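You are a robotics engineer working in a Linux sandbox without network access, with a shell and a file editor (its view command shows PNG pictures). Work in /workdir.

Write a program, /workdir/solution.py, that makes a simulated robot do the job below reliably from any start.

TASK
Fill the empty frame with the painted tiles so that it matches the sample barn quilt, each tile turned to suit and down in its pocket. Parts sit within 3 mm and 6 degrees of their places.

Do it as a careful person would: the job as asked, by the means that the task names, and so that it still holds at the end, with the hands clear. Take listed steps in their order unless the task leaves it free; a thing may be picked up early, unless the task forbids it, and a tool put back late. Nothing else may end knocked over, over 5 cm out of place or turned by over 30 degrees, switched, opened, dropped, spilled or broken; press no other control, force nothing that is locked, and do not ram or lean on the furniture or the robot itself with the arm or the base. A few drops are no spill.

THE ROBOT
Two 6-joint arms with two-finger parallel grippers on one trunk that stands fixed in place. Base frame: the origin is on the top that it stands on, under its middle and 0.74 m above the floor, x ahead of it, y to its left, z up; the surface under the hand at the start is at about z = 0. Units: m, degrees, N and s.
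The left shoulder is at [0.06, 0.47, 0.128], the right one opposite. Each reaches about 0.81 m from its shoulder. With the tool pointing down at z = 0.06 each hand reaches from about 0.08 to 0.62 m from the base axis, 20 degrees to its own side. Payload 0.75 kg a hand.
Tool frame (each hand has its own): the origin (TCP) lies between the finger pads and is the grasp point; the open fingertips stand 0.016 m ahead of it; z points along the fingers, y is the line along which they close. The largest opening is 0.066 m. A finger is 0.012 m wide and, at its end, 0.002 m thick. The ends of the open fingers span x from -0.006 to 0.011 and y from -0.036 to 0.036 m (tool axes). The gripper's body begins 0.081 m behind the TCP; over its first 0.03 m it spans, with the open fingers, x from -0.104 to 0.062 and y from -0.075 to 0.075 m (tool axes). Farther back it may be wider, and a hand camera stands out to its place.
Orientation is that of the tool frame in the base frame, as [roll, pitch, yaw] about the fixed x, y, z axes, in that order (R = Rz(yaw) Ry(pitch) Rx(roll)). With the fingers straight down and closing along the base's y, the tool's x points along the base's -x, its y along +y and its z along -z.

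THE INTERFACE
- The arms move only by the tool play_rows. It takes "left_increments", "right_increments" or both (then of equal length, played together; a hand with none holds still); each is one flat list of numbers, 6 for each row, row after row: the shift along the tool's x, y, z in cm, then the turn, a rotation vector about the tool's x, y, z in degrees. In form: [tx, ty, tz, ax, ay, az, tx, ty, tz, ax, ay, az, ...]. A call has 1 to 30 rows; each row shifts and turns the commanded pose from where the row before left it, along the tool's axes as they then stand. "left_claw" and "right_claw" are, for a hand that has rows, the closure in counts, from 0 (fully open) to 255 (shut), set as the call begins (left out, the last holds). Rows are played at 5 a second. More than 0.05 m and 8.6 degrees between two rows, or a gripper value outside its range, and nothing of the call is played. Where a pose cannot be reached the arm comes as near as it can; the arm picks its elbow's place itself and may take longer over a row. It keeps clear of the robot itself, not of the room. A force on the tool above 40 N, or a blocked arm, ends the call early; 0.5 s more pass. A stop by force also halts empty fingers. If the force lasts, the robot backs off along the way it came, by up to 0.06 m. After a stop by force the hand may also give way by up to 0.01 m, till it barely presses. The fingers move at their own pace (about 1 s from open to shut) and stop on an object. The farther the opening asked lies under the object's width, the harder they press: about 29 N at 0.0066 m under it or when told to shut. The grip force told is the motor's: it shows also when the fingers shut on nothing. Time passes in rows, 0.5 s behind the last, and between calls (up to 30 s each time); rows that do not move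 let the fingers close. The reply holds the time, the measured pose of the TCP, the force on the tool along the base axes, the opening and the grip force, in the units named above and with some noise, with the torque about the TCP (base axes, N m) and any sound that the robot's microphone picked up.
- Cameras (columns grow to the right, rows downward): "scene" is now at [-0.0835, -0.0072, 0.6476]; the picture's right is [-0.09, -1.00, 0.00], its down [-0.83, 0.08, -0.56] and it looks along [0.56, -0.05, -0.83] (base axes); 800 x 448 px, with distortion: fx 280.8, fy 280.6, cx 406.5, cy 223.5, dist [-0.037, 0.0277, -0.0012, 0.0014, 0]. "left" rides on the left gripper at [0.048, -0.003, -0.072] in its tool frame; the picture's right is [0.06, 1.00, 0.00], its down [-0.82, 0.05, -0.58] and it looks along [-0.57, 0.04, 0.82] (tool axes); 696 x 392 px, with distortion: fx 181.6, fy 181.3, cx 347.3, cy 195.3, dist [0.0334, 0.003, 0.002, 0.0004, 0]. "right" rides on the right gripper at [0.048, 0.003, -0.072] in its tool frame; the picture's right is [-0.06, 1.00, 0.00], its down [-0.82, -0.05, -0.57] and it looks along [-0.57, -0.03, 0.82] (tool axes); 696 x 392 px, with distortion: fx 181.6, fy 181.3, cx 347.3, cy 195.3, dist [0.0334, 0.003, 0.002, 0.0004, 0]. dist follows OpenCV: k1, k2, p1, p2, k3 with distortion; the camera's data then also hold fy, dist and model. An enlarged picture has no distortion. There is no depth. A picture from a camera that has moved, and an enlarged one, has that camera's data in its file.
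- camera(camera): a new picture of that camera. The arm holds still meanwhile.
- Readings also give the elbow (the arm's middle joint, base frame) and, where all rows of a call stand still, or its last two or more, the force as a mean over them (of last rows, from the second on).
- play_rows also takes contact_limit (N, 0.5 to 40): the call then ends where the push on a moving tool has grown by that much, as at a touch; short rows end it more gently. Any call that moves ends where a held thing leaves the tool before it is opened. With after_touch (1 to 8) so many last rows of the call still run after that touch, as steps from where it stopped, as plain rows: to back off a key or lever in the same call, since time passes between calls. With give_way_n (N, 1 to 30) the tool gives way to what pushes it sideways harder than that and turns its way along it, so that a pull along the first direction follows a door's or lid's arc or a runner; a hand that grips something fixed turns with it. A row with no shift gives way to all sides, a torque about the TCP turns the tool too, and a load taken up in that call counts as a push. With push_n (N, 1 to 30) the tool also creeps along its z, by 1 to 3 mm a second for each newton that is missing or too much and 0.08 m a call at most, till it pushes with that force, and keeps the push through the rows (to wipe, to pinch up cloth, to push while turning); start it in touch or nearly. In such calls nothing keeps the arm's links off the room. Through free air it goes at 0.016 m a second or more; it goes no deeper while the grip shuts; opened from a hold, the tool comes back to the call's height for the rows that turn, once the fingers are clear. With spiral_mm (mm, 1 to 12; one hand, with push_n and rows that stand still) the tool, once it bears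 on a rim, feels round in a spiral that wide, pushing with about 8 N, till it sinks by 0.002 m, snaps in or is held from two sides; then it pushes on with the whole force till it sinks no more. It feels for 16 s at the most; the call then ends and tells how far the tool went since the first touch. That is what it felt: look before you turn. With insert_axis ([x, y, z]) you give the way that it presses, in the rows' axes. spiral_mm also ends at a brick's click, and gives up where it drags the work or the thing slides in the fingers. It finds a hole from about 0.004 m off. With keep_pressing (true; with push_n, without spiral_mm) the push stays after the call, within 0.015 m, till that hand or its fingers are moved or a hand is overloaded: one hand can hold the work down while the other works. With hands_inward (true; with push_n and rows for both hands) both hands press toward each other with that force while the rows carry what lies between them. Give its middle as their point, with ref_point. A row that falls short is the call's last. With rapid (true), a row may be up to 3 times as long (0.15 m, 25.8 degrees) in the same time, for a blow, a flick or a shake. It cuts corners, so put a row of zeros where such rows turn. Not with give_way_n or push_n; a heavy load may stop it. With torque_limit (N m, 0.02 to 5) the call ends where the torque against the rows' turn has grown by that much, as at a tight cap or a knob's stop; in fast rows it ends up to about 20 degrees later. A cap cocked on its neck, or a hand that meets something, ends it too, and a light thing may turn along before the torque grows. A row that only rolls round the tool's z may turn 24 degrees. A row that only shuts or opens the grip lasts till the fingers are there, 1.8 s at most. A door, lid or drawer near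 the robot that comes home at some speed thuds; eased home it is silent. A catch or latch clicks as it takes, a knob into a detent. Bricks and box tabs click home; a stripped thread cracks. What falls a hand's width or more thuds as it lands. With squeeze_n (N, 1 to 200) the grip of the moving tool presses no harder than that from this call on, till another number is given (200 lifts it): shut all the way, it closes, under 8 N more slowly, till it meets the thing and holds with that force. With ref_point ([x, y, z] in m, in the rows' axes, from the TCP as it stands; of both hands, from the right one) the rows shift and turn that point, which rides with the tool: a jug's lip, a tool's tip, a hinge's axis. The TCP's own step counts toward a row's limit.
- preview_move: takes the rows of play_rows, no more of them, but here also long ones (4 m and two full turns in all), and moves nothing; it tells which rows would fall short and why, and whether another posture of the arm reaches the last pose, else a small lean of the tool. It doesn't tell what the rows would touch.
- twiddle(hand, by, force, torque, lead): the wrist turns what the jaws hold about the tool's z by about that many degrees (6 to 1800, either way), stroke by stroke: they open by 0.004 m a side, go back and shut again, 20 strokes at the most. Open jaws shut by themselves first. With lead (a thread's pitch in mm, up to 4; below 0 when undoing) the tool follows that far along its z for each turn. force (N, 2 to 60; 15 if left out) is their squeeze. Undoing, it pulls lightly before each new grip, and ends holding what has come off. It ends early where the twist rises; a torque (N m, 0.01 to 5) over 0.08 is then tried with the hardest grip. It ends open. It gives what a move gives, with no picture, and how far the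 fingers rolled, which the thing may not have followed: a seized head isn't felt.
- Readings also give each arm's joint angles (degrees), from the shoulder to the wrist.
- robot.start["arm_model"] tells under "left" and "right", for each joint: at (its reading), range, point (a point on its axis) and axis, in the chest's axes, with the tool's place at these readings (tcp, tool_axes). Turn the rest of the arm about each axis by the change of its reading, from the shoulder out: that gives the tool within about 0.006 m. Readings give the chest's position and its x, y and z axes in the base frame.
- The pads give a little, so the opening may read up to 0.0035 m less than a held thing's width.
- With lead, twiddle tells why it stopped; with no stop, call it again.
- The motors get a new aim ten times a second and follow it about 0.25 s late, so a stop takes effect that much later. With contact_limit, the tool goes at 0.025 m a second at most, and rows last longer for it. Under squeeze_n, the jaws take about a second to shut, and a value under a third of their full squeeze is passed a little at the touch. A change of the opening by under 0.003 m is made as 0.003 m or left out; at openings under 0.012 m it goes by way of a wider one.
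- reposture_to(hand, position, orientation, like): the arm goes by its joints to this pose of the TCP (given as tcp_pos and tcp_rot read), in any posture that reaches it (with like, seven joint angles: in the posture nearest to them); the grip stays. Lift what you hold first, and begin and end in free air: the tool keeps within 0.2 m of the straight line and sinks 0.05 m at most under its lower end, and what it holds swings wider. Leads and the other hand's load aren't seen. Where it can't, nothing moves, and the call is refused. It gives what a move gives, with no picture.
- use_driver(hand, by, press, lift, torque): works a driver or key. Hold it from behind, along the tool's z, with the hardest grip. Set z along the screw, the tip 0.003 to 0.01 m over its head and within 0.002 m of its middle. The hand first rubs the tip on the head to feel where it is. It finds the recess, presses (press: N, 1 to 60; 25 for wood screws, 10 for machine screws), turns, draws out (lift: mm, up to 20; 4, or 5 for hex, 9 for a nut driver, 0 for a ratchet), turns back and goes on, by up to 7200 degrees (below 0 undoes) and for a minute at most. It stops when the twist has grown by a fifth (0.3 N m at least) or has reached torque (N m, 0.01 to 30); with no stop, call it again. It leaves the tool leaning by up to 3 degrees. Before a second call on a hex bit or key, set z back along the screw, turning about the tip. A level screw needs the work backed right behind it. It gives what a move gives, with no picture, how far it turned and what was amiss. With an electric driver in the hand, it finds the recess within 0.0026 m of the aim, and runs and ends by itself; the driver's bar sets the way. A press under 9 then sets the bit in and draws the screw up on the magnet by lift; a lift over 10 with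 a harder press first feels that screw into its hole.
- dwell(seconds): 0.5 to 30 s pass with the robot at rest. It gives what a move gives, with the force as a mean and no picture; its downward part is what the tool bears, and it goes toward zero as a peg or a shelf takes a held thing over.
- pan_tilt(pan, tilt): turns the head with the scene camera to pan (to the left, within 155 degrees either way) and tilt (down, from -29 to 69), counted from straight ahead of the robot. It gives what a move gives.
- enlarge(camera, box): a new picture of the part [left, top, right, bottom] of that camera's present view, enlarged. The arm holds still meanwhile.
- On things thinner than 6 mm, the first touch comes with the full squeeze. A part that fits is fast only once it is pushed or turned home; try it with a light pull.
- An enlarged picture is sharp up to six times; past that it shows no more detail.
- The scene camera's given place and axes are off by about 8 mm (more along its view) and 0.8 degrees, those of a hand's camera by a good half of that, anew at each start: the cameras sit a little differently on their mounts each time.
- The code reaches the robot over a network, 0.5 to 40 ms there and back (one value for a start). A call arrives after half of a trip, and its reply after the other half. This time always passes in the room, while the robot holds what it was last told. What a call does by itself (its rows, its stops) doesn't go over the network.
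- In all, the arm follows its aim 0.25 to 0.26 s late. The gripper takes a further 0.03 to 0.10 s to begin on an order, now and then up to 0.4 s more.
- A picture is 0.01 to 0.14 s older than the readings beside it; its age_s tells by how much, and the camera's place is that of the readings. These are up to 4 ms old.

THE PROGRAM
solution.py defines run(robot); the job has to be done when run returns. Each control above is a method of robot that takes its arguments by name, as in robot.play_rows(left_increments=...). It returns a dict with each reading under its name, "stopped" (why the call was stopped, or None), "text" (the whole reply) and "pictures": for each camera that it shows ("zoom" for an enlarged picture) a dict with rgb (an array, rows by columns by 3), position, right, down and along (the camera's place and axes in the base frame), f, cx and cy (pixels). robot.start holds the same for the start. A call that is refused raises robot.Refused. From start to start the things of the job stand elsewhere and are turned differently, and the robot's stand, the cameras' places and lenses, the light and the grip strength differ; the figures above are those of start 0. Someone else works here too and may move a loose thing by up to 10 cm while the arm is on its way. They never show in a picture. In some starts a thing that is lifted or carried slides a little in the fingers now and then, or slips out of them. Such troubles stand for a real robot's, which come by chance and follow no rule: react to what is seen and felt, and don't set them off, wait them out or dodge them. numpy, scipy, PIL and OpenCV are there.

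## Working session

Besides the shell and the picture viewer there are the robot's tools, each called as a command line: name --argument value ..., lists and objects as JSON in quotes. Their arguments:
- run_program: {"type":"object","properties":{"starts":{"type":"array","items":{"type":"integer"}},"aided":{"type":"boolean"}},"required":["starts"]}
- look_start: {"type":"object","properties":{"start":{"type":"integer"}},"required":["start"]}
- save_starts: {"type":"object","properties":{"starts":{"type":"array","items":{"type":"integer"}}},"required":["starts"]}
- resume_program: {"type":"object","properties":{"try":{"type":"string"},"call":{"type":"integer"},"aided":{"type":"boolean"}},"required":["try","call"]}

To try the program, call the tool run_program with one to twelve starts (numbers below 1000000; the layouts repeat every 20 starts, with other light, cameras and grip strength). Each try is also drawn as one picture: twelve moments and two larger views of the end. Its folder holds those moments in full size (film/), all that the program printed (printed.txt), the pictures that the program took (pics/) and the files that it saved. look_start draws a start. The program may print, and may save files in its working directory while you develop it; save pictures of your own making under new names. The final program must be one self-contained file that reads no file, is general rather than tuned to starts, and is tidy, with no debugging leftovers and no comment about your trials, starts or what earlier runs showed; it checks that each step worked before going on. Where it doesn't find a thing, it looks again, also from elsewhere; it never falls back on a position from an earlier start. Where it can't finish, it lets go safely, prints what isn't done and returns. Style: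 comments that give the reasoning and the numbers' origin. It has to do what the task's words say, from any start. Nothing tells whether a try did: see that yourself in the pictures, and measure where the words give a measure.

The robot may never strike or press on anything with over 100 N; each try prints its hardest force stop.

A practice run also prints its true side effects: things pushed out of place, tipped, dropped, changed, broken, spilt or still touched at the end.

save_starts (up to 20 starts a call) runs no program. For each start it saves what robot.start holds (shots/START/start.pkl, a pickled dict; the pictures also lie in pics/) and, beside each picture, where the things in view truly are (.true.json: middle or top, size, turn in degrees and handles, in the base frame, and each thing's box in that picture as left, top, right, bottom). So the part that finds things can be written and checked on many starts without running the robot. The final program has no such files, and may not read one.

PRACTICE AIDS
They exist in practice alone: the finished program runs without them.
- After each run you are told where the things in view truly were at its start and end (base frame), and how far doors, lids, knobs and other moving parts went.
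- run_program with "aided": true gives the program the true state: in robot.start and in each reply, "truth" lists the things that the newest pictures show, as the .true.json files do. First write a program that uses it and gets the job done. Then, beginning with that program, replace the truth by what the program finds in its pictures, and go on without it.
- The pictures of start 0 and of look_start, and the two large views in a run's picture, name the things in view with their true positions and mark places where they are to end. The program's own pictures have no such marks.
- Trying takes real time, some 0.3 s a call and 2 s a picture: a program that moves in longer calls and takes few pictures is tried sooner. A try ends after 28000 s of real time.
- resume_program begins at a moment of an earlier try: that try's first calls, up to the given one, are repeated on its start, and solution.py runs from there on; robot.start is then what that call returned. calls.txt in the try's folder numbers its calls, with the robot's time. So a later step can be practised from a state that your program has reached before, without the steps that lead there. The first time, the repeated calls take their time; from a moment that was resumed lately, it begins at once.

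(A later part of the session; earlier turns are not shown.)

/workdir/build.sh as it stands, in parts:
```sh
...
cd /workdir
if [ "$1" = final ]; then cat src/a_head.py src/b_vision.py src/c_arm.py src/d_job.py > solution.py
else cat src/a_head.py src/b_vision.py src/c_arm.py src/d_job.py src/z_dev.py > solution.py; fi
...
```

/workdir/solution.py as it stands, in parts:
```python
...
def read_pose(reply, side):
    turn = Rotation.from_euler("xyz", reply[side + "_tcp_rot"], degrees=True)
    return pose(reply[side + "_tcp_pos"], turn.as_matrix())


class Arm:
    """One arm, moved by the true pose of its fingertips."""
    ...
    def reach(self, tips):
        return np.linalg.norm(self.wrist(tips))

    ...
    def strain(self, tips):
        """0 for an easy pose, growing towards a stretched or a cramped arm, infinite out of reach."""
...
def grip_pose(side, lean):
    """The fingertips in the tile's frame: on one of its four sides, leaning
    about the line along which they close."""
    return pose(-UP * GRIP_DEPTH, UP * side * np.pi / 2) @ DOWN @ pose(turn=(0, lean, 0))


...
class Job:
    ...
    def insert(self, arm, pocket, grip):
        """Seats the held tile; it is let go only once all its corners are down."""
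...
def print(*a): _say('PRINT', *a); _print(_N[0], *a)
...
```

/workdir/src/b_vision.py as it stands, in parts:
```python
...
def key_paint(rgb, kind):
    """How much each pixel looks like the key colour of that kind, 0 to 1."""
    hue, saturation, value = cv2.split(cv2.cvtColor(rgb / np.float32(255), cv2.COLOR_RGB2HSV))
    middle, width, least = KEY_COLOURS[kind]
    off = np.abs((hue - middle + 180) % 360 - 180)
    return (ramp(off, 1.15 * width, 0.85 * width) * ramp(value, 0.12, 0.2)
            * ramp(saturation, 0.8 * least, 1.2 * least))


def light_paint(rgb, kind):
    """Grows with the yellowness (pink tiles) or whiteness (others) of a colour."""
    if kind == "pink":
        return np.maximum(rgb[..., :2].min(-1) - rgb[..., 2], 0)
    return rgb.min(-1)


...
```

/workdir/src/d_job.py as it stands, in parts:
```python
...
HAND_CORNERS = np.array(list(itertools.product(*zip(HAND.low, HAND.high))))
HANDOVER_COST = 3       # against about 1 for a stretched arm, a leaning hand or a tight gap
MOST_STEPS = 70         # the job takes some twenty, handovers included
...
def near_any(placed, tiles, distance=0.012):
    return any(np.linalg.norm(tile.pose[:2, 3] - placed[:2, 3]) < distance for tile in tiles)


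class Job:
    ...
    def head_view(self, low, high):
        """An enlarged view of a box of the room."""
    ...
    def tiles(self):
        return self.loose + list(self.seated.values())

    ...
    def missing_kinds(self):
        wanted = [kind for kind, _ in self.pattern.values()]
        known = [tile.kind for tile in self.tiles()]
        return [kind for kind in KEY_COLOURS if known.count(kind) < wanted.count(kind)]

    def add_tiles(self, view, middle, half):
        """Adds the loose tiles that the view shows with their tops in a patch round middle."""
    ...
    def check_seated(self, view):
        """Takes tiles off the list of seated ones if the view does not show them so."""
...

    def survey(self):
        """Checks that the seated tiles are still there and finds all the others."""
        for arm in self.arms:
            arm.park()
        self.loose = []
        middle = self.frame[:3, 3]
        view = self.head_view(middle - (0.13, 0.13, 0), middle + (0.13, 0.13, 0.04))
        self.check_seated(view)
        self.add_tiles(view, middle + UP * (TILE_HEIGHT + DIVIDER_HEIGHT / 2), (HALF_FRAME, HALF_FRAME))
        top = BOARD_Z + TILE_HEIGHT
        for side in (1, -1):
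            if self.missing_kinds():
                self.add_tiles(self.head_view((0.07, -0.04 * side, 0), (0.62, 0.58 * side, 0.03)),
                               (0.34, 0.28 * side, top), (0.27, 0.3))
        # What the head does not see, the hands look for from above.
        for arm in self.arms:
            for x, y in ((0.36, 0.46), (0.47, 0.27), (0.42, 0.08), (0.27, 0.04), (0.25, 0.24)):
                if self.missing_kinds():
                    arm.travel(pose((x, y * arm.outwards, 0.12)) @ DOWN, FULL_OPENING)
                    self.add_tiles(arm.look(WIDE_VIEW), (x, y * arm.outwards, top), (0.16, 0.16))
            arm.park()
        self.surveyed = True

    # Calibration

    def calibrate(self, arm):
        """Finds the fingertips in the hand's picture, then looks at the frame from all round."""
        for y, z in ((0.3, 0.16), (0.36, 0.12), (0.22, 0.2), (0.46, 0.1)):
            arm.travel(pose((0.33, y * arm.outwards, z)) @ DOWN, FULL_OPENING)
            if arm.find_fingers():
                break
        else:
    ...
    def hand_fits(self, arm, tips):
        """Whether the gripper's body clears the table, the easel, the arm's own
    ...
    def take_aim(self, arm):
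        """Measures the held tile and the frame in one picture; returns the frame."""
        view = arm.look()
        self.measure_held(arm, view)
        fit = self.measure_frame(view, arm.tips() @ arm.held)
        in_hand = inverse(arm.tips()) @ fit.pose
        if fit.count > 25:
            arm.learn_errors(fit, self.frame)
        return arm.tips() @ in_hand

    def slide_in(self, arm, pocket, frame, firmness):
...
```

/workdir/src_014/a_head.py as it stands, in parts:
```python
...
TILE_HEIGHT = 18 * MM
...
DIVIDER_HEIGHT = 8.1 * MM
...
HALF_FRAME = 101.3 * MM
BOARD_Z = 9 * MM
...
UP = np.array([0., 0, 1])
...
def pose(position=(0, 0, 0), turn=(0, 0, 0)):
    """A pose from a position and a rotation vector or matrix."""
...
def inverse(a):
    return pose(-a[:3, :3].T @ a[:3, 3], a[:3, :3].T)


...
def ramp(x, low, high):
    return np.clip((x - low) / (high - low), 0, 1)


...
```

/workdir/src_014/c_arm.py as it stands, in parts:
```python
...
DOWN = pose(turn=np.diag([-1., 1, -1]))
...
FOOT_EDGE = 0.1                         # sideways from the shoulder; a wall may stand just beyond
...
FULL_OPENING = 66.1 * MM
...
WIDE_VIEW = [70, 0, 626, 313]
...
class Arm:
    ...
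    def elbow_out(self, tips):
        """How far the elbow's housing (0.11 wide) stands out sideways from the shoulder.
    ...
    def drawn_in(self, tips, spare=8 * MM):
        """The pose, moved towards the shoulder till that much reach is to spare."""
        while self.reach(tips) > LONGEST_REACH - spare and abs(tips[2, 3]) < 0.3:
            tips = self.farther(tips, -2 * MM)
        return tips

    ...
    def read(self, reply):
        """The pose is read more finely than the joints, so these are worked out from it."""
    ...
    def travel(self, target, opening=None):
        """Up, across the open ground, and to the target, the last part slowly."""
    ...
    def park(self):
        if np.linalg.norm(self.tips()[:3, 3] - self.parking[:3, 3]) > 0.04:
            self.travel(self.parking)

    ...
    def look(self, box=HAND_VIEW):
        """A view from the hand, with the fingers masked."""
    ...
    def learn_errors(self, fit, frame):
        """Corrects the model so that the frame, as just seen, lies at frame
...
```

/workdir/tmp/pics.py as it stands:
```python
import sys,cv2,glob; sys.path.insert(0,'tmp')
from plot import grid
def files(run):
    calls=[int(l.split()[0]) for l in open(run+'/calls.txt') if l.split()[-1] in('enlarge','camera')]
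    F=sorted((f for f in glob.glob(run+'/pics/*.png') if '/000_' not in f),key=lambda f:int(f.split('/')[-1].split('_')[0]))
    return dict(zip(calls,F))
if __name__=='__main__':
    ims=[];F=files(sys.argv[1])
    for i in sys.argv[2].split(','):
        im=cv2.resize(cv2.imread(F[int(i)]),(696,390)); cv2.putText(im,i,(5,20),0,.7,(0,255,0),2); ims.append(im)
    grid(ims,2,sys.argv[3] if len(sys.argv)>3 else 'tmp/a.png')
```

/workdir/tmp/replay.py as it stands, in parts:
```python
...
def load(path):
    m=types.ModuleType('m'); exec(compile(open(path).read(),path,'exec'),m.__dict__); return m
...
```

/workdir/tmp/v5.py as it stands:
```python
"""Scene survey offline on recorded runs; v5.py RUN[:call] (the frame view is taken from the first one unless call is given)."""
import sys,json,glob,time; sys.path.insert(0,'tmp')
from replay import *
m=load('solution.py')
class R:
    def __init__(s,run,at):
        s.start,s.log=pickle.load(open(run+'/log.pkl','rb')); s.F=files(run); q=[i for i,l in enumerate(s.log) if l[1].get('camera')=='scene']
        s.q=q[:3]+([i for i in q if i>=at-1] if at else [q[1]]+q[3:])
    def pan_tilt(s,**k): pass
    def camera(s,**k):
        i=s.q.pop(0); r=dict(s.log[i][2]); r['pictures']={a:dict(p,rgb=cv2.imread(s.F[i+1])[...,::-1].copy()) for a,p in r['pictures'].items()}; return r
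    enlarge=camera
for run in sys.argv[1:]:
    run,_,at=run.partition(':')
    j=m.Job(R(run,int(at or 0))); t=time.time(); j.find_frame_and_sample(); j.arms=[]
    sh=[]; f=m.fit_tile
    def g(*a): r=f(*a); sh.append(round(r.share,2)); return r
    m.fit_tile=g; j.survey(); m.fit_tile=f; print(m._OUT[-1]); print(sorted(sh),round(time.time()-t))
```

```bash
cd /workdir && python - <<'EOF'
p='src/b_vision.py'; s=open(p).read()
old=s[s.index('    off = np.abs((hue - middle + 180) % 360 - 180)'):s.index('def light_paint(')]
new='''    off = np.abs((hue - middle + 180) % 360 - 180)
    # Glare pales every colour, and may burn pink out to pure white.
    least *= 1 - 0.4 * ramp(value, 0.9, 0.98)
    paint = ramp(off, 1.15 * width, 0.85 * width) * ramp(value, 0.12, 0.2) * ramp(saturation / least, 0.8, 1.2)
    return np.maximum(paint, ramp(rgb.min(-1), 230, 245)) if kind == "pink" else paint


'''
s=s.replace(old,new); open(p,'w').write(s)
p='src/d_job.py'; s=open(p).read()
old=s[s.index('    def survey(self):'):s.index('    # Calibration')]
new='''    def search(self, arm, former):
        """Has a hand look from above for missing tiles on its side of the table,
        first where they last lay. It sees a strip from 0.09 behind it to 0.05 ahead."""
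        places = [tile.pose[:2, 3] + (0.02, 0) for tile in former if tile.pose[1, 3] * arm.outwards > 0
                  and not near_any(tile.pose, self.tiles())]
        places += [(x, y * arm.outwards) for x, y in SEARCH_PLACES]
        for x, y in places:
            tips = arm.drawn_in(pose((np.clip(x, 0.19, 0.47), y, 0.12)) @ DOWN)
            if self.missing_kinds() and arm.elbow_out(tips) < FOOT_EDGE and self.hand_fits(arm, tips):
                arm.travel(tips, FULL_OPENING)
                self.add_tiles(arm.look(WIDE_VIEW), (*tips[:2, 3], LOOSE_TOP), (0.16, 0.24))
        arm.park()

    def survey(self):
        """Checks that the seated tiles are still there and finds all the others."""
        for arm in self.arms:
            arm.park()
        former, self.loose = self.loose, []
        middle = self.frame[:3, 3]
        view = self.head_view(middle - (0.13, 0.13, 0), middle + (0.13, 0.13, 0.04))
        self.check_seated(view)
        self.add_tiles(view, middle + UP * (TILE_HEIGHT + DIVIDER_HEIGHT / 2), (HALF_FRAME, HALF_FRAME))
        for side in (1, -1):
            if self.missing_kinds():
                self.add_tiles(self.head_view((0.07, -0.04 * side, 0), (0.62, 0.58 * side, 0.03)),
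                               (0.34, 0.28 * side, LOOSE_TOP), (0.27, 0.3))
        for arm in self.arms:
            self.search(arm, former)
        self.surveyed = True

'''
s=s.replace(old,new)
s=s.replace('''HANDOVER_COST = 3 ''','''LOOSE_TOP = BOARD_Z + TILE_HEIGHT
SEARCH_PLACES = ((0.36, 0.46), (0.47, 0.27), (0.42, 0.08), (0.29, 0.05), (0.19, 0.1), (0.28, 0.3))
HANDOVER_COST = 3 ''')
s=s.replace('''        in_hand = inverse(arm.tips()) @ fit.pose
        if fit.count > 25:
            arm.learn_errors(fit, self.frame)
        return arm.tips() @ in_hand
''','''        if fit.share < 0.5 or fit.count < 25:
            return self.frame
        in_hand = inverse(arm.tips()) @ fit.pose
        arm.learn_errors(fit, self.frame)
        return arm.tips() @ in_hand
''')
open(p,'w').write(s)
EOF
./build.sh; export OMP_NUM_THREADS=1; (python tmp/v5.py runs/014_start35:558 runs/014_start35 runs/014_start2[37] runs/014_start3[2348] runs/014_start39 > tmp/o1.txt 2>&1 &  python tmp/v5.py runs/014_start4* runs/014_start51 runs/012_start2[12468] runs/012_start31 > tmp/o2.txt 2>&1; wait); cat tmp/o1.txt tmp/o2.txt
```

```text
0 survey 0 16 r378,6,32/2 p289,-39,33/1 r247,5,29/1 t246,-40,31/2 t335,6,31/1 b291,5,30/2 p334,-82,33/1 b247,-83,32/1 b378,-38,33/1 p334,-39,34/1 t290,-126,34/1 b335,-127,34/1 r379,-126,34/2 t378,-81,35/1 r142,3,20/2 p141,-88,19/2
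[0.0, 0.39, 0.4, 0.4, 0.4, 0.42, 0.43, 0.45, 0.45, 0.45, 0.9, 0.91, 0.92, 0.93, 0.93, 0.94, 0.94, 0.94, 0.95, 0.96, 0.96, 0.96, 0.96, 0.96, 0.96, 0.98] 8
0 survey 0 3 b340,87,21/2 p462,67,25/2 t486,-54,25/3
[0.0, 0.0, 0.29, 0.45, 0.85, 0.91, 0.96] 7
0 survey 0 2 b301,71,17/2 p490,2,23/3
[0.29, 0.3, 0.89, 0.94] 7
0 survey 0 2 t447,88,23/1 t483,-30,26/1
[0.0, 0.93, 0.93] 7
0 survey 0 3 t189,97,23/1 p340,119,22/1 b478,-31,27/1
[0.28, 0.32, 0.96, 1.0, 1.0] 7
0 survey 0 3 b250,123,22/1 t435,221,24/2 b482,-20,25/1
[0.0, 0.0, 0.33, 0.39, 0.81, 0.9, 0.91] 7
0 survey 0 1 p472,-32,25/1
[0.0, 0.36, 0.46, 0.95] 6
0 survey 0 2 p205,212,25/0 r393,211,26/1
[0.0, 0.42, 0.94, 0.98] 6
0 survey 0 2 t326,107,21/1 t484,18,26/1
[0.0, 0.87, 0.98] 6
0 survey 0 2 b244,114,23/1 p442,68,22/1
[0.27, 0.38, 0.97, 1.0] 6
0 survey 0 4 b352,181,22/1 b472,73,22/0 t256,203,23/1 p469,134,25/1
[0.0, 0.0, 0.0, 0.3, 0.33, 0.44, 0.94, 0.95, 0.95, 0.99] 7
0 survey 0 3 t198,81,24/0 p467,29,24/1 p492,-43,25/1
[0.0, 0.88, 0.94, 1.0] 6
0 survey 0 2 p377,110,22/1 p503,24,27/1
[0.0, 0.35, 0.9, 0.95] 7
0 survey 0 1 b226,196,24/1
[1.0] 6
0 survey 0 2 b236,126,22/0 p433,84,20/0
[0.38, 1.0, 1.0] 7
0 survey 0 2 b220,175,22/1 p457,124,25/1
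[0.0, 0.0, 0.27, 0.28, 0.55, 0.98, 1.0] 7
0 survey 0 2 t195,88,18/3 p492,-34,26/2
[0.0, 0.35, 0.93, 1.0] 6
0 survey 0 3 b359,85,21/1 r282,134,25/0 b462,1,25/8
[0.0, 0.0, 0.77, 0.94, 0.95] 7
0 survey 0 1 p349,120,21/1
[0.94] 6
```

```bash
cd /workdir && sed -i 's/else \[q\[1\]\]+q\[3:\])/else q[3:])/' tmp/v5.py && export OMP_NUM_THREADS=1; (python tmp/v5.py runs/014_start35 runs/014_start2[37] runs/014_start3[2348] runs/014_start39 runs/012_start31 > tmp/o1.txt 2>&1 &  python tmp/v5.py runs/014_start4* runs/014_start51 runs/012_start2[12468]  > tmp/o2.txt 2>&1; wait); cat tmp/o1.txt tmp/o2.txt | cut -c1-330
```

```text
0 survey 0 16 r188,229,19/2 p348,336,19/2 p460,67,27/2 b435,330,20/2 p504,339,20/1 b337,87,25/1 t442,212,25/1 p518,207,24/15 r296,-271,26/3 b362,-221,26/3 b469,-400,28/3 r204,-354,26/3 r403,-413,25/3 t286,-379,29/2 t486,-54,26/4 t414,-479,26/14
[0.0, 0.0, 0.0, 0.0, 0.0, 0.0, 0.0, 0.0, 0.0, 0.27, 0.3, 0.33, 0.34, 0.35, 0.37, 0.37, 0.38, 0.39, 0.47, 0.5, 0.83, 0.85, 0.89, 0.9, 0.9, 0.91, 0.91, 0.93, 0.94, 0.94, 0.94, 0.95, 0.96, 0.96, 0.98, 0.99] 12
0 survey 0 16 p429,213,21/2 r409,340,16/19 p365,190,19/1 p490,2,23/3 t336,346,14/14 b299,71,22/3 b160,175,21/11 t255,173,24/2 t192,-296,26/3 p463,-187,27/2 b372,-226,25/3 r519,-268,25/19 t366,-301,29/3 r511,-352,30/2 b503,-459,31/3 r302,-211,29/2
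[0.0, 0.0, 0.0, 0.28, 0.29, 0.29, 0.3, 0.33, 0.34, 0.34, 0.37, 0.38, 0.42, 0.43, 0.8, 0.82, 0.82, 0.83, 0.86, 0.87, 0.91, 0.91, 0.92, 0.94, 0.94, 0.95, 0.95, 0.96, 0.98, 0.98] 12
0 survey 0 16 p499,303,27/1 p355,184,24/1 p298,324,22/1 b419,289,22/1 t444,88,26/1 b224,277,26/1 r208,-386,21/1 p377,-313,23/2 r484,-322,24/1 r496,-189,26/1 t437,-220,25/1 r462,-445,24/1 t266,-431,22/1 t483,-30,26/1 b336,-403,21/2 b209,-216,25/1
[0.0, 0.0, 0.0, 0.0, 0.0, 0.27, 0.28, 0.3, 0.34, 0.34, 0.39, 0.85, 0.85, 0.88, 0.89, 0.91, 0.93, 0.94, 0.94, 0.95, 0.95, 0.95, 0.96, 0.96, 0.98, 0.98, 0.98] 10
0 survey 0 15 p339,118,25/1 p255,283,24/1 r362,196,24/1 b415,263,23/1 t188,98,24/0 b502,147,23/1 t519,218,22/17 t479,-247,26/1 r251,-309,21/1 t339,-273,23/1 p167,-221,21/14 r213,-387,21/1 r440,-431,24/1 b478,-31,26/1 b499,-343,27/0
[0.0, 0.0, 0.0, 0.0, 0.0, 0.0, 0.28, 0.28, 0.28, 0.29, 0.3, 0.33, 0.35, 0.37, 0.5, 0.88, 0.88, 0.9, 0.9, 0.93, 0.94, 0.94, 0.94, 0.95, 0.95, 0.97, 0.98, 0.98, 0.98, 1.0] 10
0 survey 0 16 t455,352,24/1 p358,362,22/1 p173,390,20/19 b249,123,23/1 r479,62,25/1 b172,196,21/14 b482,-20,25/1 p504,238,26/1 t434,221,25/0 r236,-333,23/1 r288,-416,23/1 b208,-250,23/1 r354,-177,26/1 p351,-286,24/1 t288,-209,21/2 t515,-290,22/1
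[0.0, 0.0, 0.0, 0.28, 0.28, 0.29, 0.31, 0.32, 0.32, 0.34, 0.35, 0.35, 0.36, 0.39, 0.44, 0.83, 0.88, 0.89, 0.9, 0.9, 0.9, 0.91, 0.93, 0.93, 0.94, 0.94, 0.95, 0.95, 0.98, 0.98, 0.98] 11
0 survey 0 16 p344,398,25/1 p334,307,23/1 p199,251,22/1 b472,283,26/0 t474,411,24/1 r409,313,25/1 b482,127,29/1 t172,108,30/13 p471,-32,27/1 r195,-280,23/1 r251,-211,24/1 r503,-304,24/1 t305,-378,22/16 b347,-286,24/1 b393,-121,24/1 t509,-182,27/0
[0.0, 0.0, 0.0, 0.0, 0.0, 0.0, 0.0, 0.27, 0.29, 0.35, 0.77, 0.82, 0.85, 0.89, 0.91, 0.93, 0.94, 0.94, 0.94, 0.95, 0.95, 0.96, 0.96, 0.96, 0.98, 1.0] 9
0 survey 0 16 p485,75,24/2 p415,298,26/1 p205,212,25/1 b213,311,26/1 t485,249,26/1 b499,330,24/1 r391,211,28/0 t298,444,27/19 t356,-140,24/1 p417,-363,23/1 r334,-300,26/1 r263,-199,24/1 b221,-302,23/1 r174,-210,23/13 t425,-234,23/2 b504,-288,22/1
[0.0, 0.0, 0.0, 0.0, 0.0, 0.0, 0.0, 0.0, 0.28, 0.28, 0.35, 0.35, 0.39, 0.73, 0.88, 0.9, 0.9, 0.91, 0.93, 0.93, 0.95, 0.95, 0.95, 0.95, 0.96, 0.97, 0.97, 0.99, 0.99] 11
0 survey 0 16 p291,264,26/1 t484,18,26/1 b192,225,25/19 p220,150,24/1 r490,163,22/2 t322,106,26/1 b185,69,33/14 t201,-348,24/1 b387,-338,24/1 p492,-162,27/1 r227,-429,21/1 p446,-451,25/1 t503,-231,24/1 b210,-237,25/0 r429,-249,24/1 r496,-329,25/1
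[0.0, 0.0, 0.0, 0.27, 0.29, 0.29, 0.32, 0.32, 0.72, 0.73, 0.83, 0.83, 0.87, 0.91, 0.93, 0.94, 0.95, 0.95, 0.96, 0.96, 0.97, 0.97, 0.98, 1.0] 10
0 survey 0 16 t367,264,23/1 p483,300,23/1 p461,101,23/1 b213,173,24/0 p474,34,24/1 p348,120,23/1 r319,195,23/1 r220,-387,26/2 t159,-134,25/15 t213,-228,26/1 b290,-300,23/1 t301,-418,25/2 r406,-420,21/1 b491,-395,24/1 b454,-100,23/1 r337,-216,24/1
[0.0, 0.0, 0.0, 0.0, 0.0, 0.3, 0.32, 0.35, 0.37, 0.38, 0.38, 0.39, 0.41, 0.45, 0.46, 0.89, 0.91, 0.93, 0.93, 0.94, 0.94, 0.94, 0.95, 0.96, 0.96, 0.97, 0.98, 0.98, 0.98, 0.98, 1.0] 10
0 survey 0 16 p498,269,26/0 b260,254,23/1 t454,171,24/1 b244,114,23/1 p440,68,24/1 p436,317,24/1 r528,151,20/15 t376,173,23/1 p198,-341,22/1 r469,-144,27/1 t405,-249,26/1 r332,-230,24/1 t324,-443,26/0 b350,-365,24/1 b465,-475,24/1 r462,-322,25/1
[0.0, 0.0, 0.0, 0.0, 0.27, 0.28, 0.29, 0.3, 0.3, 0.39, 0.4, 0.41, 0.41, 0.52, 0.84, 0.87, 0.88, 0.88, 0.91, 0.93, 0.94, 0.95, 0.95, 0.96, 0.96, 0.96, 0.96, 0.98, 0.99, 1.0] 11
0 survey 0 16 p330,319,26/1 t175,208,28/13 p469,134,25/1 p404,378,25/1 b351,181,24/1 t255,203,25/0 r505,284,22/0 b171,313,25/10 b471,73,23/1 r261,-345,24/2 r179,-317,24/18 t305,-237,24/1 t325,-371,25/1 r437,-205,25/1 b367,-172,25/1 p174,-180,24/13
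[0.0, 0.0, 0.0, 0.0, 0.28, 0.29, 0.3, 0.3, 0.33, 0.33, 0.34, 0.35, 0.36, 0.36, 0.38, 0.38, 0.39, 0.39, 0.4, 0.42, 0.42, 0.43, 0.87, 0.88, 0.89, 0.9, 0.92, 0.93, 0.94, 0.95, 0.96, 0.96, 0.97, 0.97, 0.97, 0.97, 0.98, 0.98] 12
0 survey 0 16 p466,29,25/1 t198,81,24/1 b397,293,21/0 p328,328,21/16 p507,328,22/14 r491,144,21/1 b393,171,22/1 t318,232,24/0 b185,-246,27/16 p492,-43,25/1 r502,-258,21/1 t288,-363,23/1 b492,-360,22/1 r488,-423,27/2 t329,-252,24/1 r457,-127,24/1
[0.0, 0.27, 0.28, 0.28, 0.35, 0.38, 0.38, 0.78, 0.8, 0.83, 0.84, 0.87, 0.89, 0.91, 0.93, 0.94, 0.95, 0.95, 0.95, 0.95, 0.95, 0.97, 0.98] 10
0 survey 0 16 p375,110,25/1 t396,255,24/1 p514,291,26/1 p492,92,24/1 b240,162,23/1 r347,185,24/1 p503,24,26/1 r247,-396,22/1 t241,-238,24/0 t328,-427,24/1 t187,-145,20/17 b318,-310,22/1 b522,-407,24/1 r434,-430,22/1 r365,-226,24/1 b483,-111,25/1
[0.0, 0.0, 0.0, 0.0, 0.28, 0.3, 0.3, 0.3, 0.33, 0.35, 0.37, 0.38, 0.41, 0.88, 0.88, 0.89, 0.9, 0.93, 0.95, 0.96, 0.96, 0.97, 0.98, 0.98, 0.98, 0.98, 0.98, 0.99, 1.0] 10
0 survey 0 16 p323,361,23/1 t486,384,21/1 b226,196,25/0 r261,332,22/1 t488,277,23/1 b330,431,23/18 p478,72,23/1 p473,165,24/1 b248,-301,25/1 b453,-221,27/2 r374,-361,23/1 r247,-170,24/1 p457,-120,24/1 t488,-309,23/1 r506,-385,20/18 t350,-171,21/0
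[0.0, 0.0, 0.0, 0.0, 0.0, 0.35, 0.84, 0.88, 0.89, 0.93, 0.93, 0.93, 0.95, 0.95, 0.96, 0.96, 0.96, 0.96, 0.96, 0.97, 0.98, 1.0] 9
0 survey 0 16 p486,285,23/1 b249,267,22/0 t444,187,22/0 b235,126,23/0 p431,84,23/0 p423,332,22/1 r515,168,20/16 t366,187,23/0 p197,-329,24/1 r463,-128,26/1 t402,-234,25/1 r330,-216,23/1 b349,-350,24/0 r459,-305,24/1 b465,-458,24/1 t324,-430,26/1
[0.0, 0.0, 0.0, 0.0, 0.0, 0.28, 0.33, 0.35, 0.45, 0.85, 0.87, 0.87, 0.89, 0.89, 0.91, 0.94, 0.95, 0.96, 0.96, 0.96, 0.97, 0.97, 0.98, 1.0, 1.0] 9
0 survey 0 16 p298,280,25/1 p268,361,26/0 p456,124,26/1 t385,339,23/1 b221,175,22/2 r478,34,23/2 t466,326,28/0 b506,241,25/1 r226,-362,24/1 t492,-389,24/1 t438,-307,24/1 r204,-189,25/1 b326,-202,24/1 r409,-382,22/1 b459,-114,23/2 p301,-280,26/1
[0.0, 0.0, 0.0, 0.0, 0.0, 0.0, 0.27, 0.27, 0.32, 0.32, 0.33, 0.39, 0.47, 0.85, 0.87, 0.87, 0.89, 0.9, 0.91, 0.92, 0.93, 0.93, 0.94, 0.95, 0.95, 0.97, 0.98, 0.98, 1.0] 11
0 survey 0 16 t196,89,17/3 b392,300,17/2 p464,38,25/2 p503,336,20/15 r487,153,21/1 p323,334,15/17 b389,178,20/1 t313,237,22/2 t289,-356,25/3 b184,-239,25/17 r504,-250,26/3 b495,-353,27/2 r494,-419,30/2 p493,-34,25/3 t330,-244,25/2 r458,-119,24/2
[0.28, 0.29, 0.35, 0.36, 0.36, 0.4, 0.42, 0.48, 0.8, 0.82, 0.83, 0.88, 0.89, 0.9, 0.91, 0.92, 0.92, 0.94, 0.95, 0.96, 0.96, 0.97, 0.97, 0.98] 10
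0 survey 0 16 b320,343,19/17 t508,271,23/1 b464,0,26/1 b358,85,23/1 p434,340,22/17 p486,117,26/1 r283,134,23/1 t260,202,25/2 p170,148,22/14 r296,-320,23/1 p339,-426,25/1 t326,-234,24/1 r279,-454,22/2 b473,-123,28/1 t221,-316,24/2 r494,-445,26/1
[0.0, 0.0, 0.33, 0.34, 0.35, 0.35, 0.36, 0.38, 0.38, 0.4, 0.83, 0.85, 0.85, 0.89, 0.9, 0.9, 0.93, 0.93, 0.94, 0.94, 0.95, 0.96, 0.96, 0.97, 0.98, 0.98] 10
```

```bash
cd /workdir && grep -h "PRINT" runs/014_*/trace.txt | sed 's/^[0-9]* //' | sed 's/(.*//' | sort | uniq -c | sort -rn; grep -n "survey" runs/014_start32/trace.txt | head -2 | cut -c1-400; grep -B14 -A12 "STOPPED" runs/014_start23/trace.txt | cut -c1-260
```

```text
     12 PRINT Looking again: no tile in reach for the empty pockets
     11 PRINT The quilt is complete.
      4 PRINT Looking again: the tile has shifted too far in the fingers
      3 PRINT Looking again: the teal tile is not where it was
      3 PRINT Looking again: the red tile is not where it was
      2 PRINT Looking again: the tile does not lie flat in its pocket
      1 PRINT Not done: pockets 
      1 PRINT Looking again: the right arm stopped: stopped in row 6 
      1 PRINT Looking again: the right arm stopped: out of reach
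      1 PRINT Looking again: the blue tile is not where it was
29:41 survey 0 16 p339,118,25/1 p255,283,24/1 r362,196,24/1 b415,263,23/1 t188,98,24/0 b502,147,23/1 t519,218,22/17 t479,-247,26/1 r251,-309,21/1 t339,-273,23/1 p167,-221,21/14 r213,-387,21/1 r440,-431,24/1 b478,-31,26/1 b499,-343,27/0 p441,341,20/23
35:49 survey 0 16 p339,119,25/1 r311,193,24/1 p255,283,24/1 p445,338,23/24 t189,98,24/1 b502,147,23/1 b415,263,23/1 t518,217,23/17 t480,-247,26/1 r251,-309,20/1 t339,-273,23/1 r213,-387,21/1 p167,-221,21/14 r440,-431,24/1 b478,-31,27/1 b498,-342,28/0
227   move r [133.   1.  23.] err [-1.5  1.3  1.8  0.4  0.1  0.4] el 114 F [0.4, 1.0, 2.7] gap 38.7  5
228     tile 1.0 47 [ 0.2  0.3  0.6 -0.6  0.1  0.1] z 32.7
228   held [-3.6 -0.1 -6.7] change [-0.6 -0.1 -0.3  0.   0.6 -0.2] 
229   move r [133.   0.   5.] err [ 0.   2.8  4.8  0.6 -0.  -0. ] el 115 F [0.1, -0.7, 8.0] gap 38.7 fine 1
231   claw 52 51.7 0.0 [133.5   3.4  10.5]
232   move r [133.   3.  38.] err [ 0.2  1.   2.2  0.2 -0.1 -0.2] el 114 F [-0.2, 0.7, -5.2] gap 51.7  2
232 PICK right pink [133.   3.  18.] tilt 1 1 0 t 465.0
234   move r [133.   3.  70.] err [-1.5 -0.7 -0.6  0.2 -0.1  0.3] el 82 F [2.6, 10.6, -0.3] gap 55.8  5
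235     tile 0.97 64 [ 0.5 -0.6 -0.3 -0.3 -0.7  3.3] z 17.5
236   move r [132.   3.  26.] err [ 0.5  0.7  1.2  0.3 -0.   0. ] el 85 F [0.4, 1.6, 2.7] gap 55.8  1
237     tile 0.95 63 [ 0.4 -0.2 -0.   0.2  0.1  0.1] z 17.4
238   move r [133.   3.  11.] err [ 0.1  0.8  0.9 -0.1  0.   0.1] el 86 F [0.2, 1.2, 2.2] gap 55.8 fine 1
239   claw 0 38.7 33.0 [133.1   3.9  11.9]
239 INSERT (2, 2) right lean 0 yaw -179
240 STOPPED stopped in row 6 (right hand): the held thing left the tool; the commanded pose is now the measured one
240 PRINT Looking again: the right arm stopped: stopped in row 6 (right hand): the held thing left the tool; the commanded pose is now the measured one
241   claw 12 12.0 0.0 [132.4   4.6  67.2]
242   move r [132.   5. 100.] err [-0.6 -0.3 -3.6 -0.3  0.1 -0. ] el 77 F [-0.8, 0.7, -4.8] gap 12.0  2
246   move r [ 330. -420.  240.] err [-0.3  0.1  1.4  0.2 -0.   0.3] el 99 F [-5.6, 0.0, -4.3] gap 12.0  3
248     headtile 0.96 50 [ 0.   1.6 -0.2 -1.4 -0.4  0.3] z 32.8
248     headtile 0.96 50 [ 1.   1.7 -0.1 -0.9 -0.5  0.2] z 32.9
248     headtile 0.94 51 [ 2.   1.4  0.  -1.1 -0.5  0.3] z 33.0
248     headtile 0.95 52 [ 3.   1.6  0.1 -1.1 -0.8  0.3] z 33.1
248     headtile 0.96 50 [-0.7  1.6 -0.4 -1.5 -0.3  0.2] z 32.6
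248     headtile 0.94 49 [ 0.9  1.2 -0.1 -0.6 -0.3  0.3] z 32.9
248     headtile 0.96 53 [ 0.9  1.2 -0.1 -1.  -0.6  0.2] z 32.9
248     headtile 0.98 54 [ 1.7  1.7 -0.1 -1.2 -0.6  0.2] z 32.9
```

```bash
cd /workdir && grep -B9 -A1 "does not lie flat" runs/014_*/trace.txt | cut -c6-230; grep -A9 "^43 survey" runs/014_start35/trace.txt | cut -c1-200;  for d in runs/014_*; do echo $d $(grep -A1 "does not lie flat" $d/trace.txt | head -1 | cut -d' ' -f1); done | awk 'NF>1'
```

```text
014_start33/trace.txt-140   slide 1 gap [0.9 2.2] far [ 0.3 -1.2] z [14.  16.  16.1 18.1] yaw -0.1 err [ 1.2  0.2 -0. ] el 77 F [2.4, 2.1, -0.8]
014_start33/trace.txt-141   slide 1 gap [2.3 2.8] far [-1.4 -1.5] z [ 7.6  9.8  9.8 12. ] yaw 0.3 err [-0.4  0.6 -0.5] el 78 F [0.3, 1.3, 1.4]
014_start33/trace.txt-142   slide 3 gap [1.3 0.4] far [-0.4  0.7] z [4.  4.9 5.  6. ] yaw 0.1 err [-1.1  0.1  5.4] el 78 F [-4.7, -4.1, 10.6]
014_start33/trace.txt-143     tile 1.0 45 [-0.  -0.3  0.3  1.5 -0.3 -0.2] z 38.4
014_start33/trace.txt-143   held [-2.3 -0.3 -6.6] change [-0.3 -0.  -0.3 -0.3  1.5  0.1] RESULT gap [0.1 1.1] far [ 0.9 -0.1] z [4.  4.6 6.2 6.8] yaw -0.1
014_start33/trace.txt-144   claw 43 42.9 0.3 [383.5 -75.9  27. ]
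014_start33/trace.txt-145   move r [383. -76.  55.] err [ 0.3  0.5  0.3  0.1 -0.1  0.2] el 76 F [0.1, -0.4, -4.2] gap 42.9  2
014_start33/trace.txt-146     tile 1.0 56 [ 0.4 -1.8  3.1  8.4  0.7 -0.1] z 36.2
014_start33/trace.txt-146 CONFIRM False
014_start33/trace.txt:146 PRINT Looking again: the tile does not lie flat in its pocket
014_start33/trace.txt-148   move r [ 330. -420.  240.] err [-0.6 -0.9  1.1 -0.  -0.4 -0.1] el 103 F [0.2, 0.3, -3.7] gap 42.9  3

014_start34/trace.txt-352   slide 1 gap [2.8 1.5] far [-1.6 -0.5] z [13.3 15.2 15.2 17.1] yaw 0.1 err [ 0.7 -0.5 -0.4] el 90 F [0.7, -0.6, 3.5]
014_start34/trace.txt-353   slide 1 gap [3.2 2.4] far [-2.  -1.4] z [ 8.3 10.2 10.2 12.2] yaw 0.1 err [ 1.1  0.4 -0.1] el 90 F [0.5, 0.1, 2.8]
014_start34/trace.txt-354   slide 3 gap [-0.9  0.1] far [2.  0.9] z [0.9 2.  1.8 2.9] yaw 0.1 err [-1.2 -0.1  2.3] el 89 F [-4.7, -10.5, 4.6]
014_start34/trace.txt-355     tile 1.0 43 [-0.  -0.  -0.1  0.   0.3 -0. ] z 34.3
014_start34/trace.txt-355   held [ 1.1 -0.2 -6. ] change [-0.   0.   0.1  0.  -0.3  0. ] RESULT gap [-1.8  1. ] far [ 2.9 -0.1] z [1.  1.8 1.8 2.7] yaw 0.2
014_start34/trace.txt-356   claw 43 42.8 0.1 [248.3 -31.5  27.4]
014_start34/trace.txt-357   move r [248. -32.  55.] err [-0.1 -0.  -0.5  0.2 -0.1 -0.2] el 87 F [0.5, 0.7, -4.3] gap 42.8  2
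014_start34/trace.txt-358     tile 0.98 51 [-2.6  3.2 -0.  -0.1  0.3 -0.4] z 33.0
014_start34/trace.txt-358 CONFIRM False
014_start34/trace.txt:358 PRINT Looking again: the tile does not lie flat in its pocket
014_start34/trace.txt-361   move r [ 330. -420.  240.] err [-0.2  0.1  0.3  0.  -0.   0.3] el 102 F [-4.2, -0.6, -3.7] gap 42.8  3
43 survey 0 16 r188,229,19/2 p348,336,19/2 b435,330,20/2 p504,339,20/1 b337,87,25/1 t442,212,25/1 p518,207,24/15 r296,-271,26/3 b362,-221,26/3 b469,-400,28/3 r204,-354,26/3 r403,-414,24/3 t286,-379,29
43 PICK right red [ 204. -354.   26.] tilt 3 0 20 t 97.5
44   move r [ 204. -354.   70.] err [ 0.8 -1.5  0.4 -0.2 -0.2  0.1] el 148 F [4.2, 0.9, -1.0] gap 55.9  3
45     tile 0.0 0 [0. 0. 0. 0. 0. 0.] z 25.9
45     tile 1.0 50 [-0.3 -0.4  0.8  0.7  2.  -0.2] z 26.7
46   move r [ 201. -353.   36.] err [ 0.9  0.4 -0.5  0.1 -0.1 -0.2] el 152 F [0.9, 0.1, 3.8] gap 55.9  1
47     tile 1.0 50 [-0.1 -0.   0.5  1.7 -1.4  0. ] z 27.2
48 PRINT Looking again: the right arm stopped: out of reach
49   move r [ 202. -353.  100.] err [-1.9 -1.9 -0.7 -0.3  0.2  0.1] el 144 F [-0.6, -0.1, -4.2] gap 55.9  2
52   move r [ 330. -420.  240.] err [-0.2 -0.1  0.1  0.3  0.1  0.1] el 100 F [-4.4, -0.3, -5.2] gap 55.9  3
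runs/014_start33 146
runs/014_start34 358
```

```bash
cd /workdir && cat tmp/plan.py; ls shots | head -30; grep -h "^[0-9]*   move" runs/014_*/trace.txt runs/012_*/trace.txt | grep -o "el [0-9]*" | awk '{print $2}' | sort -n | uniq -c | tail -22 | tr '\n' ';'
```

```text
"""Offline planning on the saved starts: handovers, leans, reaches, elbow."""
import sys,json,pickle,cv2,numpy as np,collections; sys.path.insert(0,'tmp')
from replay import load
m=load('solution.py'); D=m.DEG
class R: pass
tot=collections.Counter()
for s in map(int,sys.argv[1:]):
    r=R(); r.start=pickle.load(open(f'shots/{s}/start.pkl','rb')); j=m.Job(r)
    p=dict(r.start['pictures']['scene']); c=json.load(open(f'shots/{s}/pics/000_scene.json'))
    K=np.array([[c['f'],0,c['cx']],[0,c['fy'],c['cy']],[0,0,1]]); p['rgb']=cv2.undistort(p['rgb'],K,np.array(c['dist']))
    v=m.View(p,m.camera_pose(p)); j.frame=m.spot_frame(v,m.pose((0.31,0,m.FLOOR_Z)),(0.09,0.14),np.arange(-24,25,3)*D)
    j.sample=m.pose((j.frame[0,3]+0.31,j.frame[1,3],0.13))@m.pose(turn=(0,-72*D,0))
    j.pattern=pickle.load(open('tmp/pattern.pkl','rb'))
    for t in json.load(open(f'shots/{s}/pics/000_scene.true.json'))['things']:
        j.loose.append(m.Tile(t['name'].split()[0],m.pose(np.add(t['centre'],(0,0,0.009)),m.UP*(t['yaw']+180)*D)))
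    o=[]
    while len(j.seated)<16 and len(o)<40:
        try: pocket,tile=j.plan()
        except m.Trouble as e: o.append(str(e)); break
        c,arm,grip,direct=j.best_way(j.pick_options(tile),j.place_options(pocket))
        tips=tile.pose@m.grip_pose(*grip); e=arm.elbow_out(m.at_travel_height(tips))
        txt='%s%d'%(arm.side[0],round(grip[1]/D))+(' E%d'%(e*1e3) if e>0.1 else '')+(' P%d'%(arm.reach(tips)*1e3) if arm.reach(tips)>0.56 else '')
        if direct:
            t=j.entry(arm,pocket,j.frame,0.002,0)@m.grip_pose(*grip); txt+=' R%d'%(arm.reach(t)*1e3) if arm.reach(t)>0.54 else ''
            j.loose.remove(tile); tile.pose=j.seat(pocket); j.seated[pocket]=tile; tot['lean%d'%abs(round(grip[1]/D))]+=1; tot['R%d'%(arm.reach(t)*100)]+=arm.reach(t)>0.53
        else:
            txt+=' H'; tot['H']+=1
            tile.pose=m.pose((j.frame[0,3]-0.172,0,0.018))@m.DOWN@m.inverse(m.grip_pose(grip[0],0)); tile.pose[2,3]=0.018
        o.append(txt)
    print(s,(j.frame[:2,3]*1e3).round(),round(m.yaw_of(j.frame)/D),'|'.join(o))
print(sorted((k,int(v)) for k,v in tot.items() if v))
0
1
10
11
12
13
14
15
16
17
18
19
2
3
4
5
6
7
8
9
     15 131;     15 132;     11 133;     14 134;     16 135;     16 136;     15 137;      7 138;     15 139;      8 140;     10 141;      5 142;     10 143;      1 144;      7 145;      4 146;      2 147;      6 148;      1 149;      2 150;      1 151;      2 152;
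```

```bash
cd /workdir && cat > tmp/r1.py <<'EOF'
import sys,pickle,numpy as np; sys.path.insert(0,'tmp')
from replay import load
m=load('solution.py')
class R: pass
r=R(); r.start,log=pickle.load(open('runs/014_start35/log.pkl','rb')); a=m.Arm(r,'right')
for i in (43,45,47):
    t=m.read_pose(log[i][2],'right')@m.TIPS; print(a.reach(t),log[i][2]['right_joint angles'],a.elbow_out(t))
print(log[47][2]['text'][:600]); print(np.degrees(a.limits))
T=m.pose((.202,-.353,.027),m.UP*0)
for side in range(4):
    print([ (round(a.reach(T@m.grip_pose(side,l)),3),round(float(a.strain(T@m.grip_pose(side,l))),1)) for l in m.LEANS])
EOF
python tmp/r1.py; grep -h -B3 "el 1\(4[6-9]\|5\)" runs/014_*/trace.txt runs/012_*/trace.txt | grep "PICK\|el 1[45]" | cut -c1-120
```

```text
0.22324066112007 [10.7, -29.2, 0.0, 148.0, 21.9, 64.0, 76.8] 0.08544230182584892
0.20404537614446422 [10.3, -22.5, 0.0, 151.9, 25.4, 56.3, 72.0] 0.07893476116064882
0.20172426286263945 [9.8, -21.9, 0.0, 152.4, 26.0, 55.4, 70.7] 0.0775500119520687
time_s: 105.5
left_tcp_pos: [0.3408, 0.4044, 0.2576]
left_tcp_rot: [-177.1, -2.2, -173.1]
left_contact_force: [3.5, -2.1, 1.9]
left_torque: [-0.09, -0.1, 0.01]
left_finger_gap: 0.0661
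left_finger_force: 0.0
left_joint angles: [10.8, -12.5, 0.0, 98.0, 3.4, 95.7, 18.0]
left_elbow: [0.053, 0.471, 0.434]
right_tcp_pos: [0.2074, -0.3714, 0.0477]
right_tcp_rot: [-178.3, -21.2, 102.7]
right_contact_force: [2.2, 0.7, 1.9]
right_torque: [-0.03, 0.2, 0.11]
right_finger_gap: 0.0559
right_finger_force: 0.1
right_joint angles: [9.8, -21.9, 0.0, 152.4, 26.0, 55.4, 70.7]
right_elbow: [0.0041, -0.4799, 0.429]
[[-175.  175.]
 [-104.   70.]
 [   2.  178.]
 [-175.  175.]
 [-105.  126.]
 [-175.  175.]]
[(np.float64(0.214), 19.4), (np.float64(0.239), 0.0), (np.float64(0.189), 103.6), (np.float64(0.264), 0.0), (np.float64(0.166), 222.9), (np.float64(0.287), 0.0), (np.float64(0.146), 245.9)]
[(np.float64(0.214), 19.4), (np.float64(0.235), 1.9), (np.float64(0.194), 15.2), (np.float64(0.257), 0.0), (np.float64(0.177), 0.0), (np.float64(0.278), 0.0), (np.float64(0.163), 0.0)]
[(np.float64(0.214), 19.4), (np.float64(0.189), 103.6), (np.float64(0.239), 0.0), (np.float64(0.166), 222.9), (np.float64(0.264), 0.0), (np.float64(0.146), 245.9), (np.float64(0.287), 0.0)]
[(np.float64(0.214), 19.4), (np.float64(0.194), 15.2), (np.float64(0.235), 1.9), (np.float64(0.177), 0.0), (np.float64(0.257), 0.0), (np.float64(0.163), 0.0), (np.float64(0.278), 0.0)]
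263   move r [ 203. -382.   36.] err [-1.3  0.6  0.3 -0.1  0.2  0.3] el 145 F [0.9, 0.6, 2.1] gap 55.8  1
265   move r [ 203. -382.   21.] err [-0.2 -1.1 -0.2 -0.1  0.2 -0.3] el 147 F [0.3, -0.4, 3.1] gap 55.8 fine 1
222 PICK left pink [173. 390.  20.] tilt 18 0 30 t 454.4
223   move l [175. 389.  70.] err [ 0.6 -0.1  0.5  0.1 -0.2 -0. ] el 142 F [4.4, -2.9, 0.0] gap 55.8  4
225   move l [163. 391.  29.] err [ 0.1 -0.1  0.6  0.   0.1 -0.1] el 148 F [1.4, -0.4, 3.8] gap 55.8  1
227   move l [167. 390.  14.] err [-0.4  0.  -0.7 -0.1  0.1  0.1] el 148 F [-0.8, 0.4, 2.7] gap 55.8 fine 1
43 PICK right red [ 204. -354.   26.] tilt 3 0 20 t 97.5
44   move r [ 204. -354.   70.] err [ 0.8 -1.5  0.4 -0.2 -0.2  0.1] el 148 F [4.2, 0.9, -1.0] gap 55.9  3
46   move r [ 201. -353.   36.] err [ 0.9  0.4 -0.5  0.1 -0.1 -0.2] el 152 F [0.9, 0.1, 3.8] gap 55.9  1
271   move r [ 199. -347.   36.] err [-0.9 -0.4 -0.1 -0.1 -0.2 -0.1] el 146 F [1.5, -0.3, 3.6] gap 56.0  1
273   move r [ 198. -347.   21.] err [-0.6 -0.2 -0.4 -0.   0.3  0.3] el 148 F [1.1, -0.2, 2.2] gap 56.0 fine 1
153   move r [ 197. -329.   70.] err [ 0.4  0.9  0.   0.2 -0.1 -0.2] el 143 F [4.2, 2.4, -1.0] gap 55.9  3
155   move r [ 191. -327.   36.] err [ 0.2  0.7  0.1  0.2 -0.2  0.3] el 147 F [0.9, 0.3, 4.2] gap 55.9  1
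157   move r [ 191. -327.   21.] err [-0.4  0.4  0.   0.1 -0.   0. ] el 149 F [-0.1, -0.6, 3.2] gap 55.9 fine 1
91   move r [ 224. -361.   36.] err [ 0.1 -0.1  0.9 -0.1 -0.2 -0.1] el 145 F [0.8, 0.6, 4.3] gap 55.9  1
93   move r [ 224. -360.   21.] err [ 0.   0.7  0.8 -0.1 -0.  -0.2] el 146 F [1.0, 0.9, 4.4] gap 55.9 fine 1
125   move l [265. 362.  36.] err [-0.7 -1.   0.4 -0.   0.1  0.1] el 145 F [0.1, 0.5, 3.2] gap 55.9  1
127   move l [265. 362.  20.] err [-0.2  0.   0.7  0.   0.   0.4] el 146 F [0.6, -0.7, 3.0] gap 55.9 fine 1
93   move r [ 190. -316.   70.] err [ 0.2 -0.2  0.5  0.1 -0.1 -0. ] el 143 F [1.9, 5.4, -0.4] gap 55.8  4
95   move r [ 183. -315.   33.] err [-0.   0.4 -0.4 -0.1  0.  -0.1] el 148 F [0.3, 3.4, 2.1] gap 55.8  1
97   move r [ 188. -315.   18.] err [-0.8  0.2  0.3 -0.   0.1  0.2] el 150 F [-1.8, 1.0, 3.9] gap 55.8 fine 1
191   move l [172. 314.  70.] err [-1.  -0.6 -2.2  0.1  0.4 -0.4] el 145 F [3.2, -4.5, -0.4] gap 56.2  3
193   move l [167. 314.  31.] err [-1.6 -0.1 -2.5  0.2  0.7 -0.5] el 151 F [0.7, -1.2, 4.2] gap 56.2  1
195   move l [170. 314.  17.] err [-2.   0.5 -2.1  0.4  0.4 -0.5] el 152 F [0.1, -1.0, 3.4] gap 56.2 fine 1
37   move r [ 275. -451.   36.] err [-0.9 -0.1  1.  -0.1  0.  -0.1] el 145 F [-0.2, 0.8, 3.6] gap 55.9  1
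39   move r [ 276. -451.   21.] err [-0.3  0.5  0.1 -0.1  0.1 -0.1] el 146 F [0.3, 0.3, 2.8] gap 55.9 fine 1
91 PICK right red [ 220. -387.   26.] tilt 2 2 0 t 182.4
92   move r [ 220. -387.   70.] err [-0.1  0.6  1.4  0.1 -0.3  0.2] el 143 F [1.2, 0.7, -0.4] gap 55.8  3
94   move r [ 216. -386.   36.] err [-0.8  0.9  0.3  0.1  0.1  0.2] el 148 F [-0.2, 0.9, 4.3] gap 55.8  1
96   move r [ 216. -386.   21.] err [ 0.1  0.9 -0.1  0.1  0.1  0.2] el 150 F [-0.2, 1.2, 3.2] gap 55.8 fine 1
```

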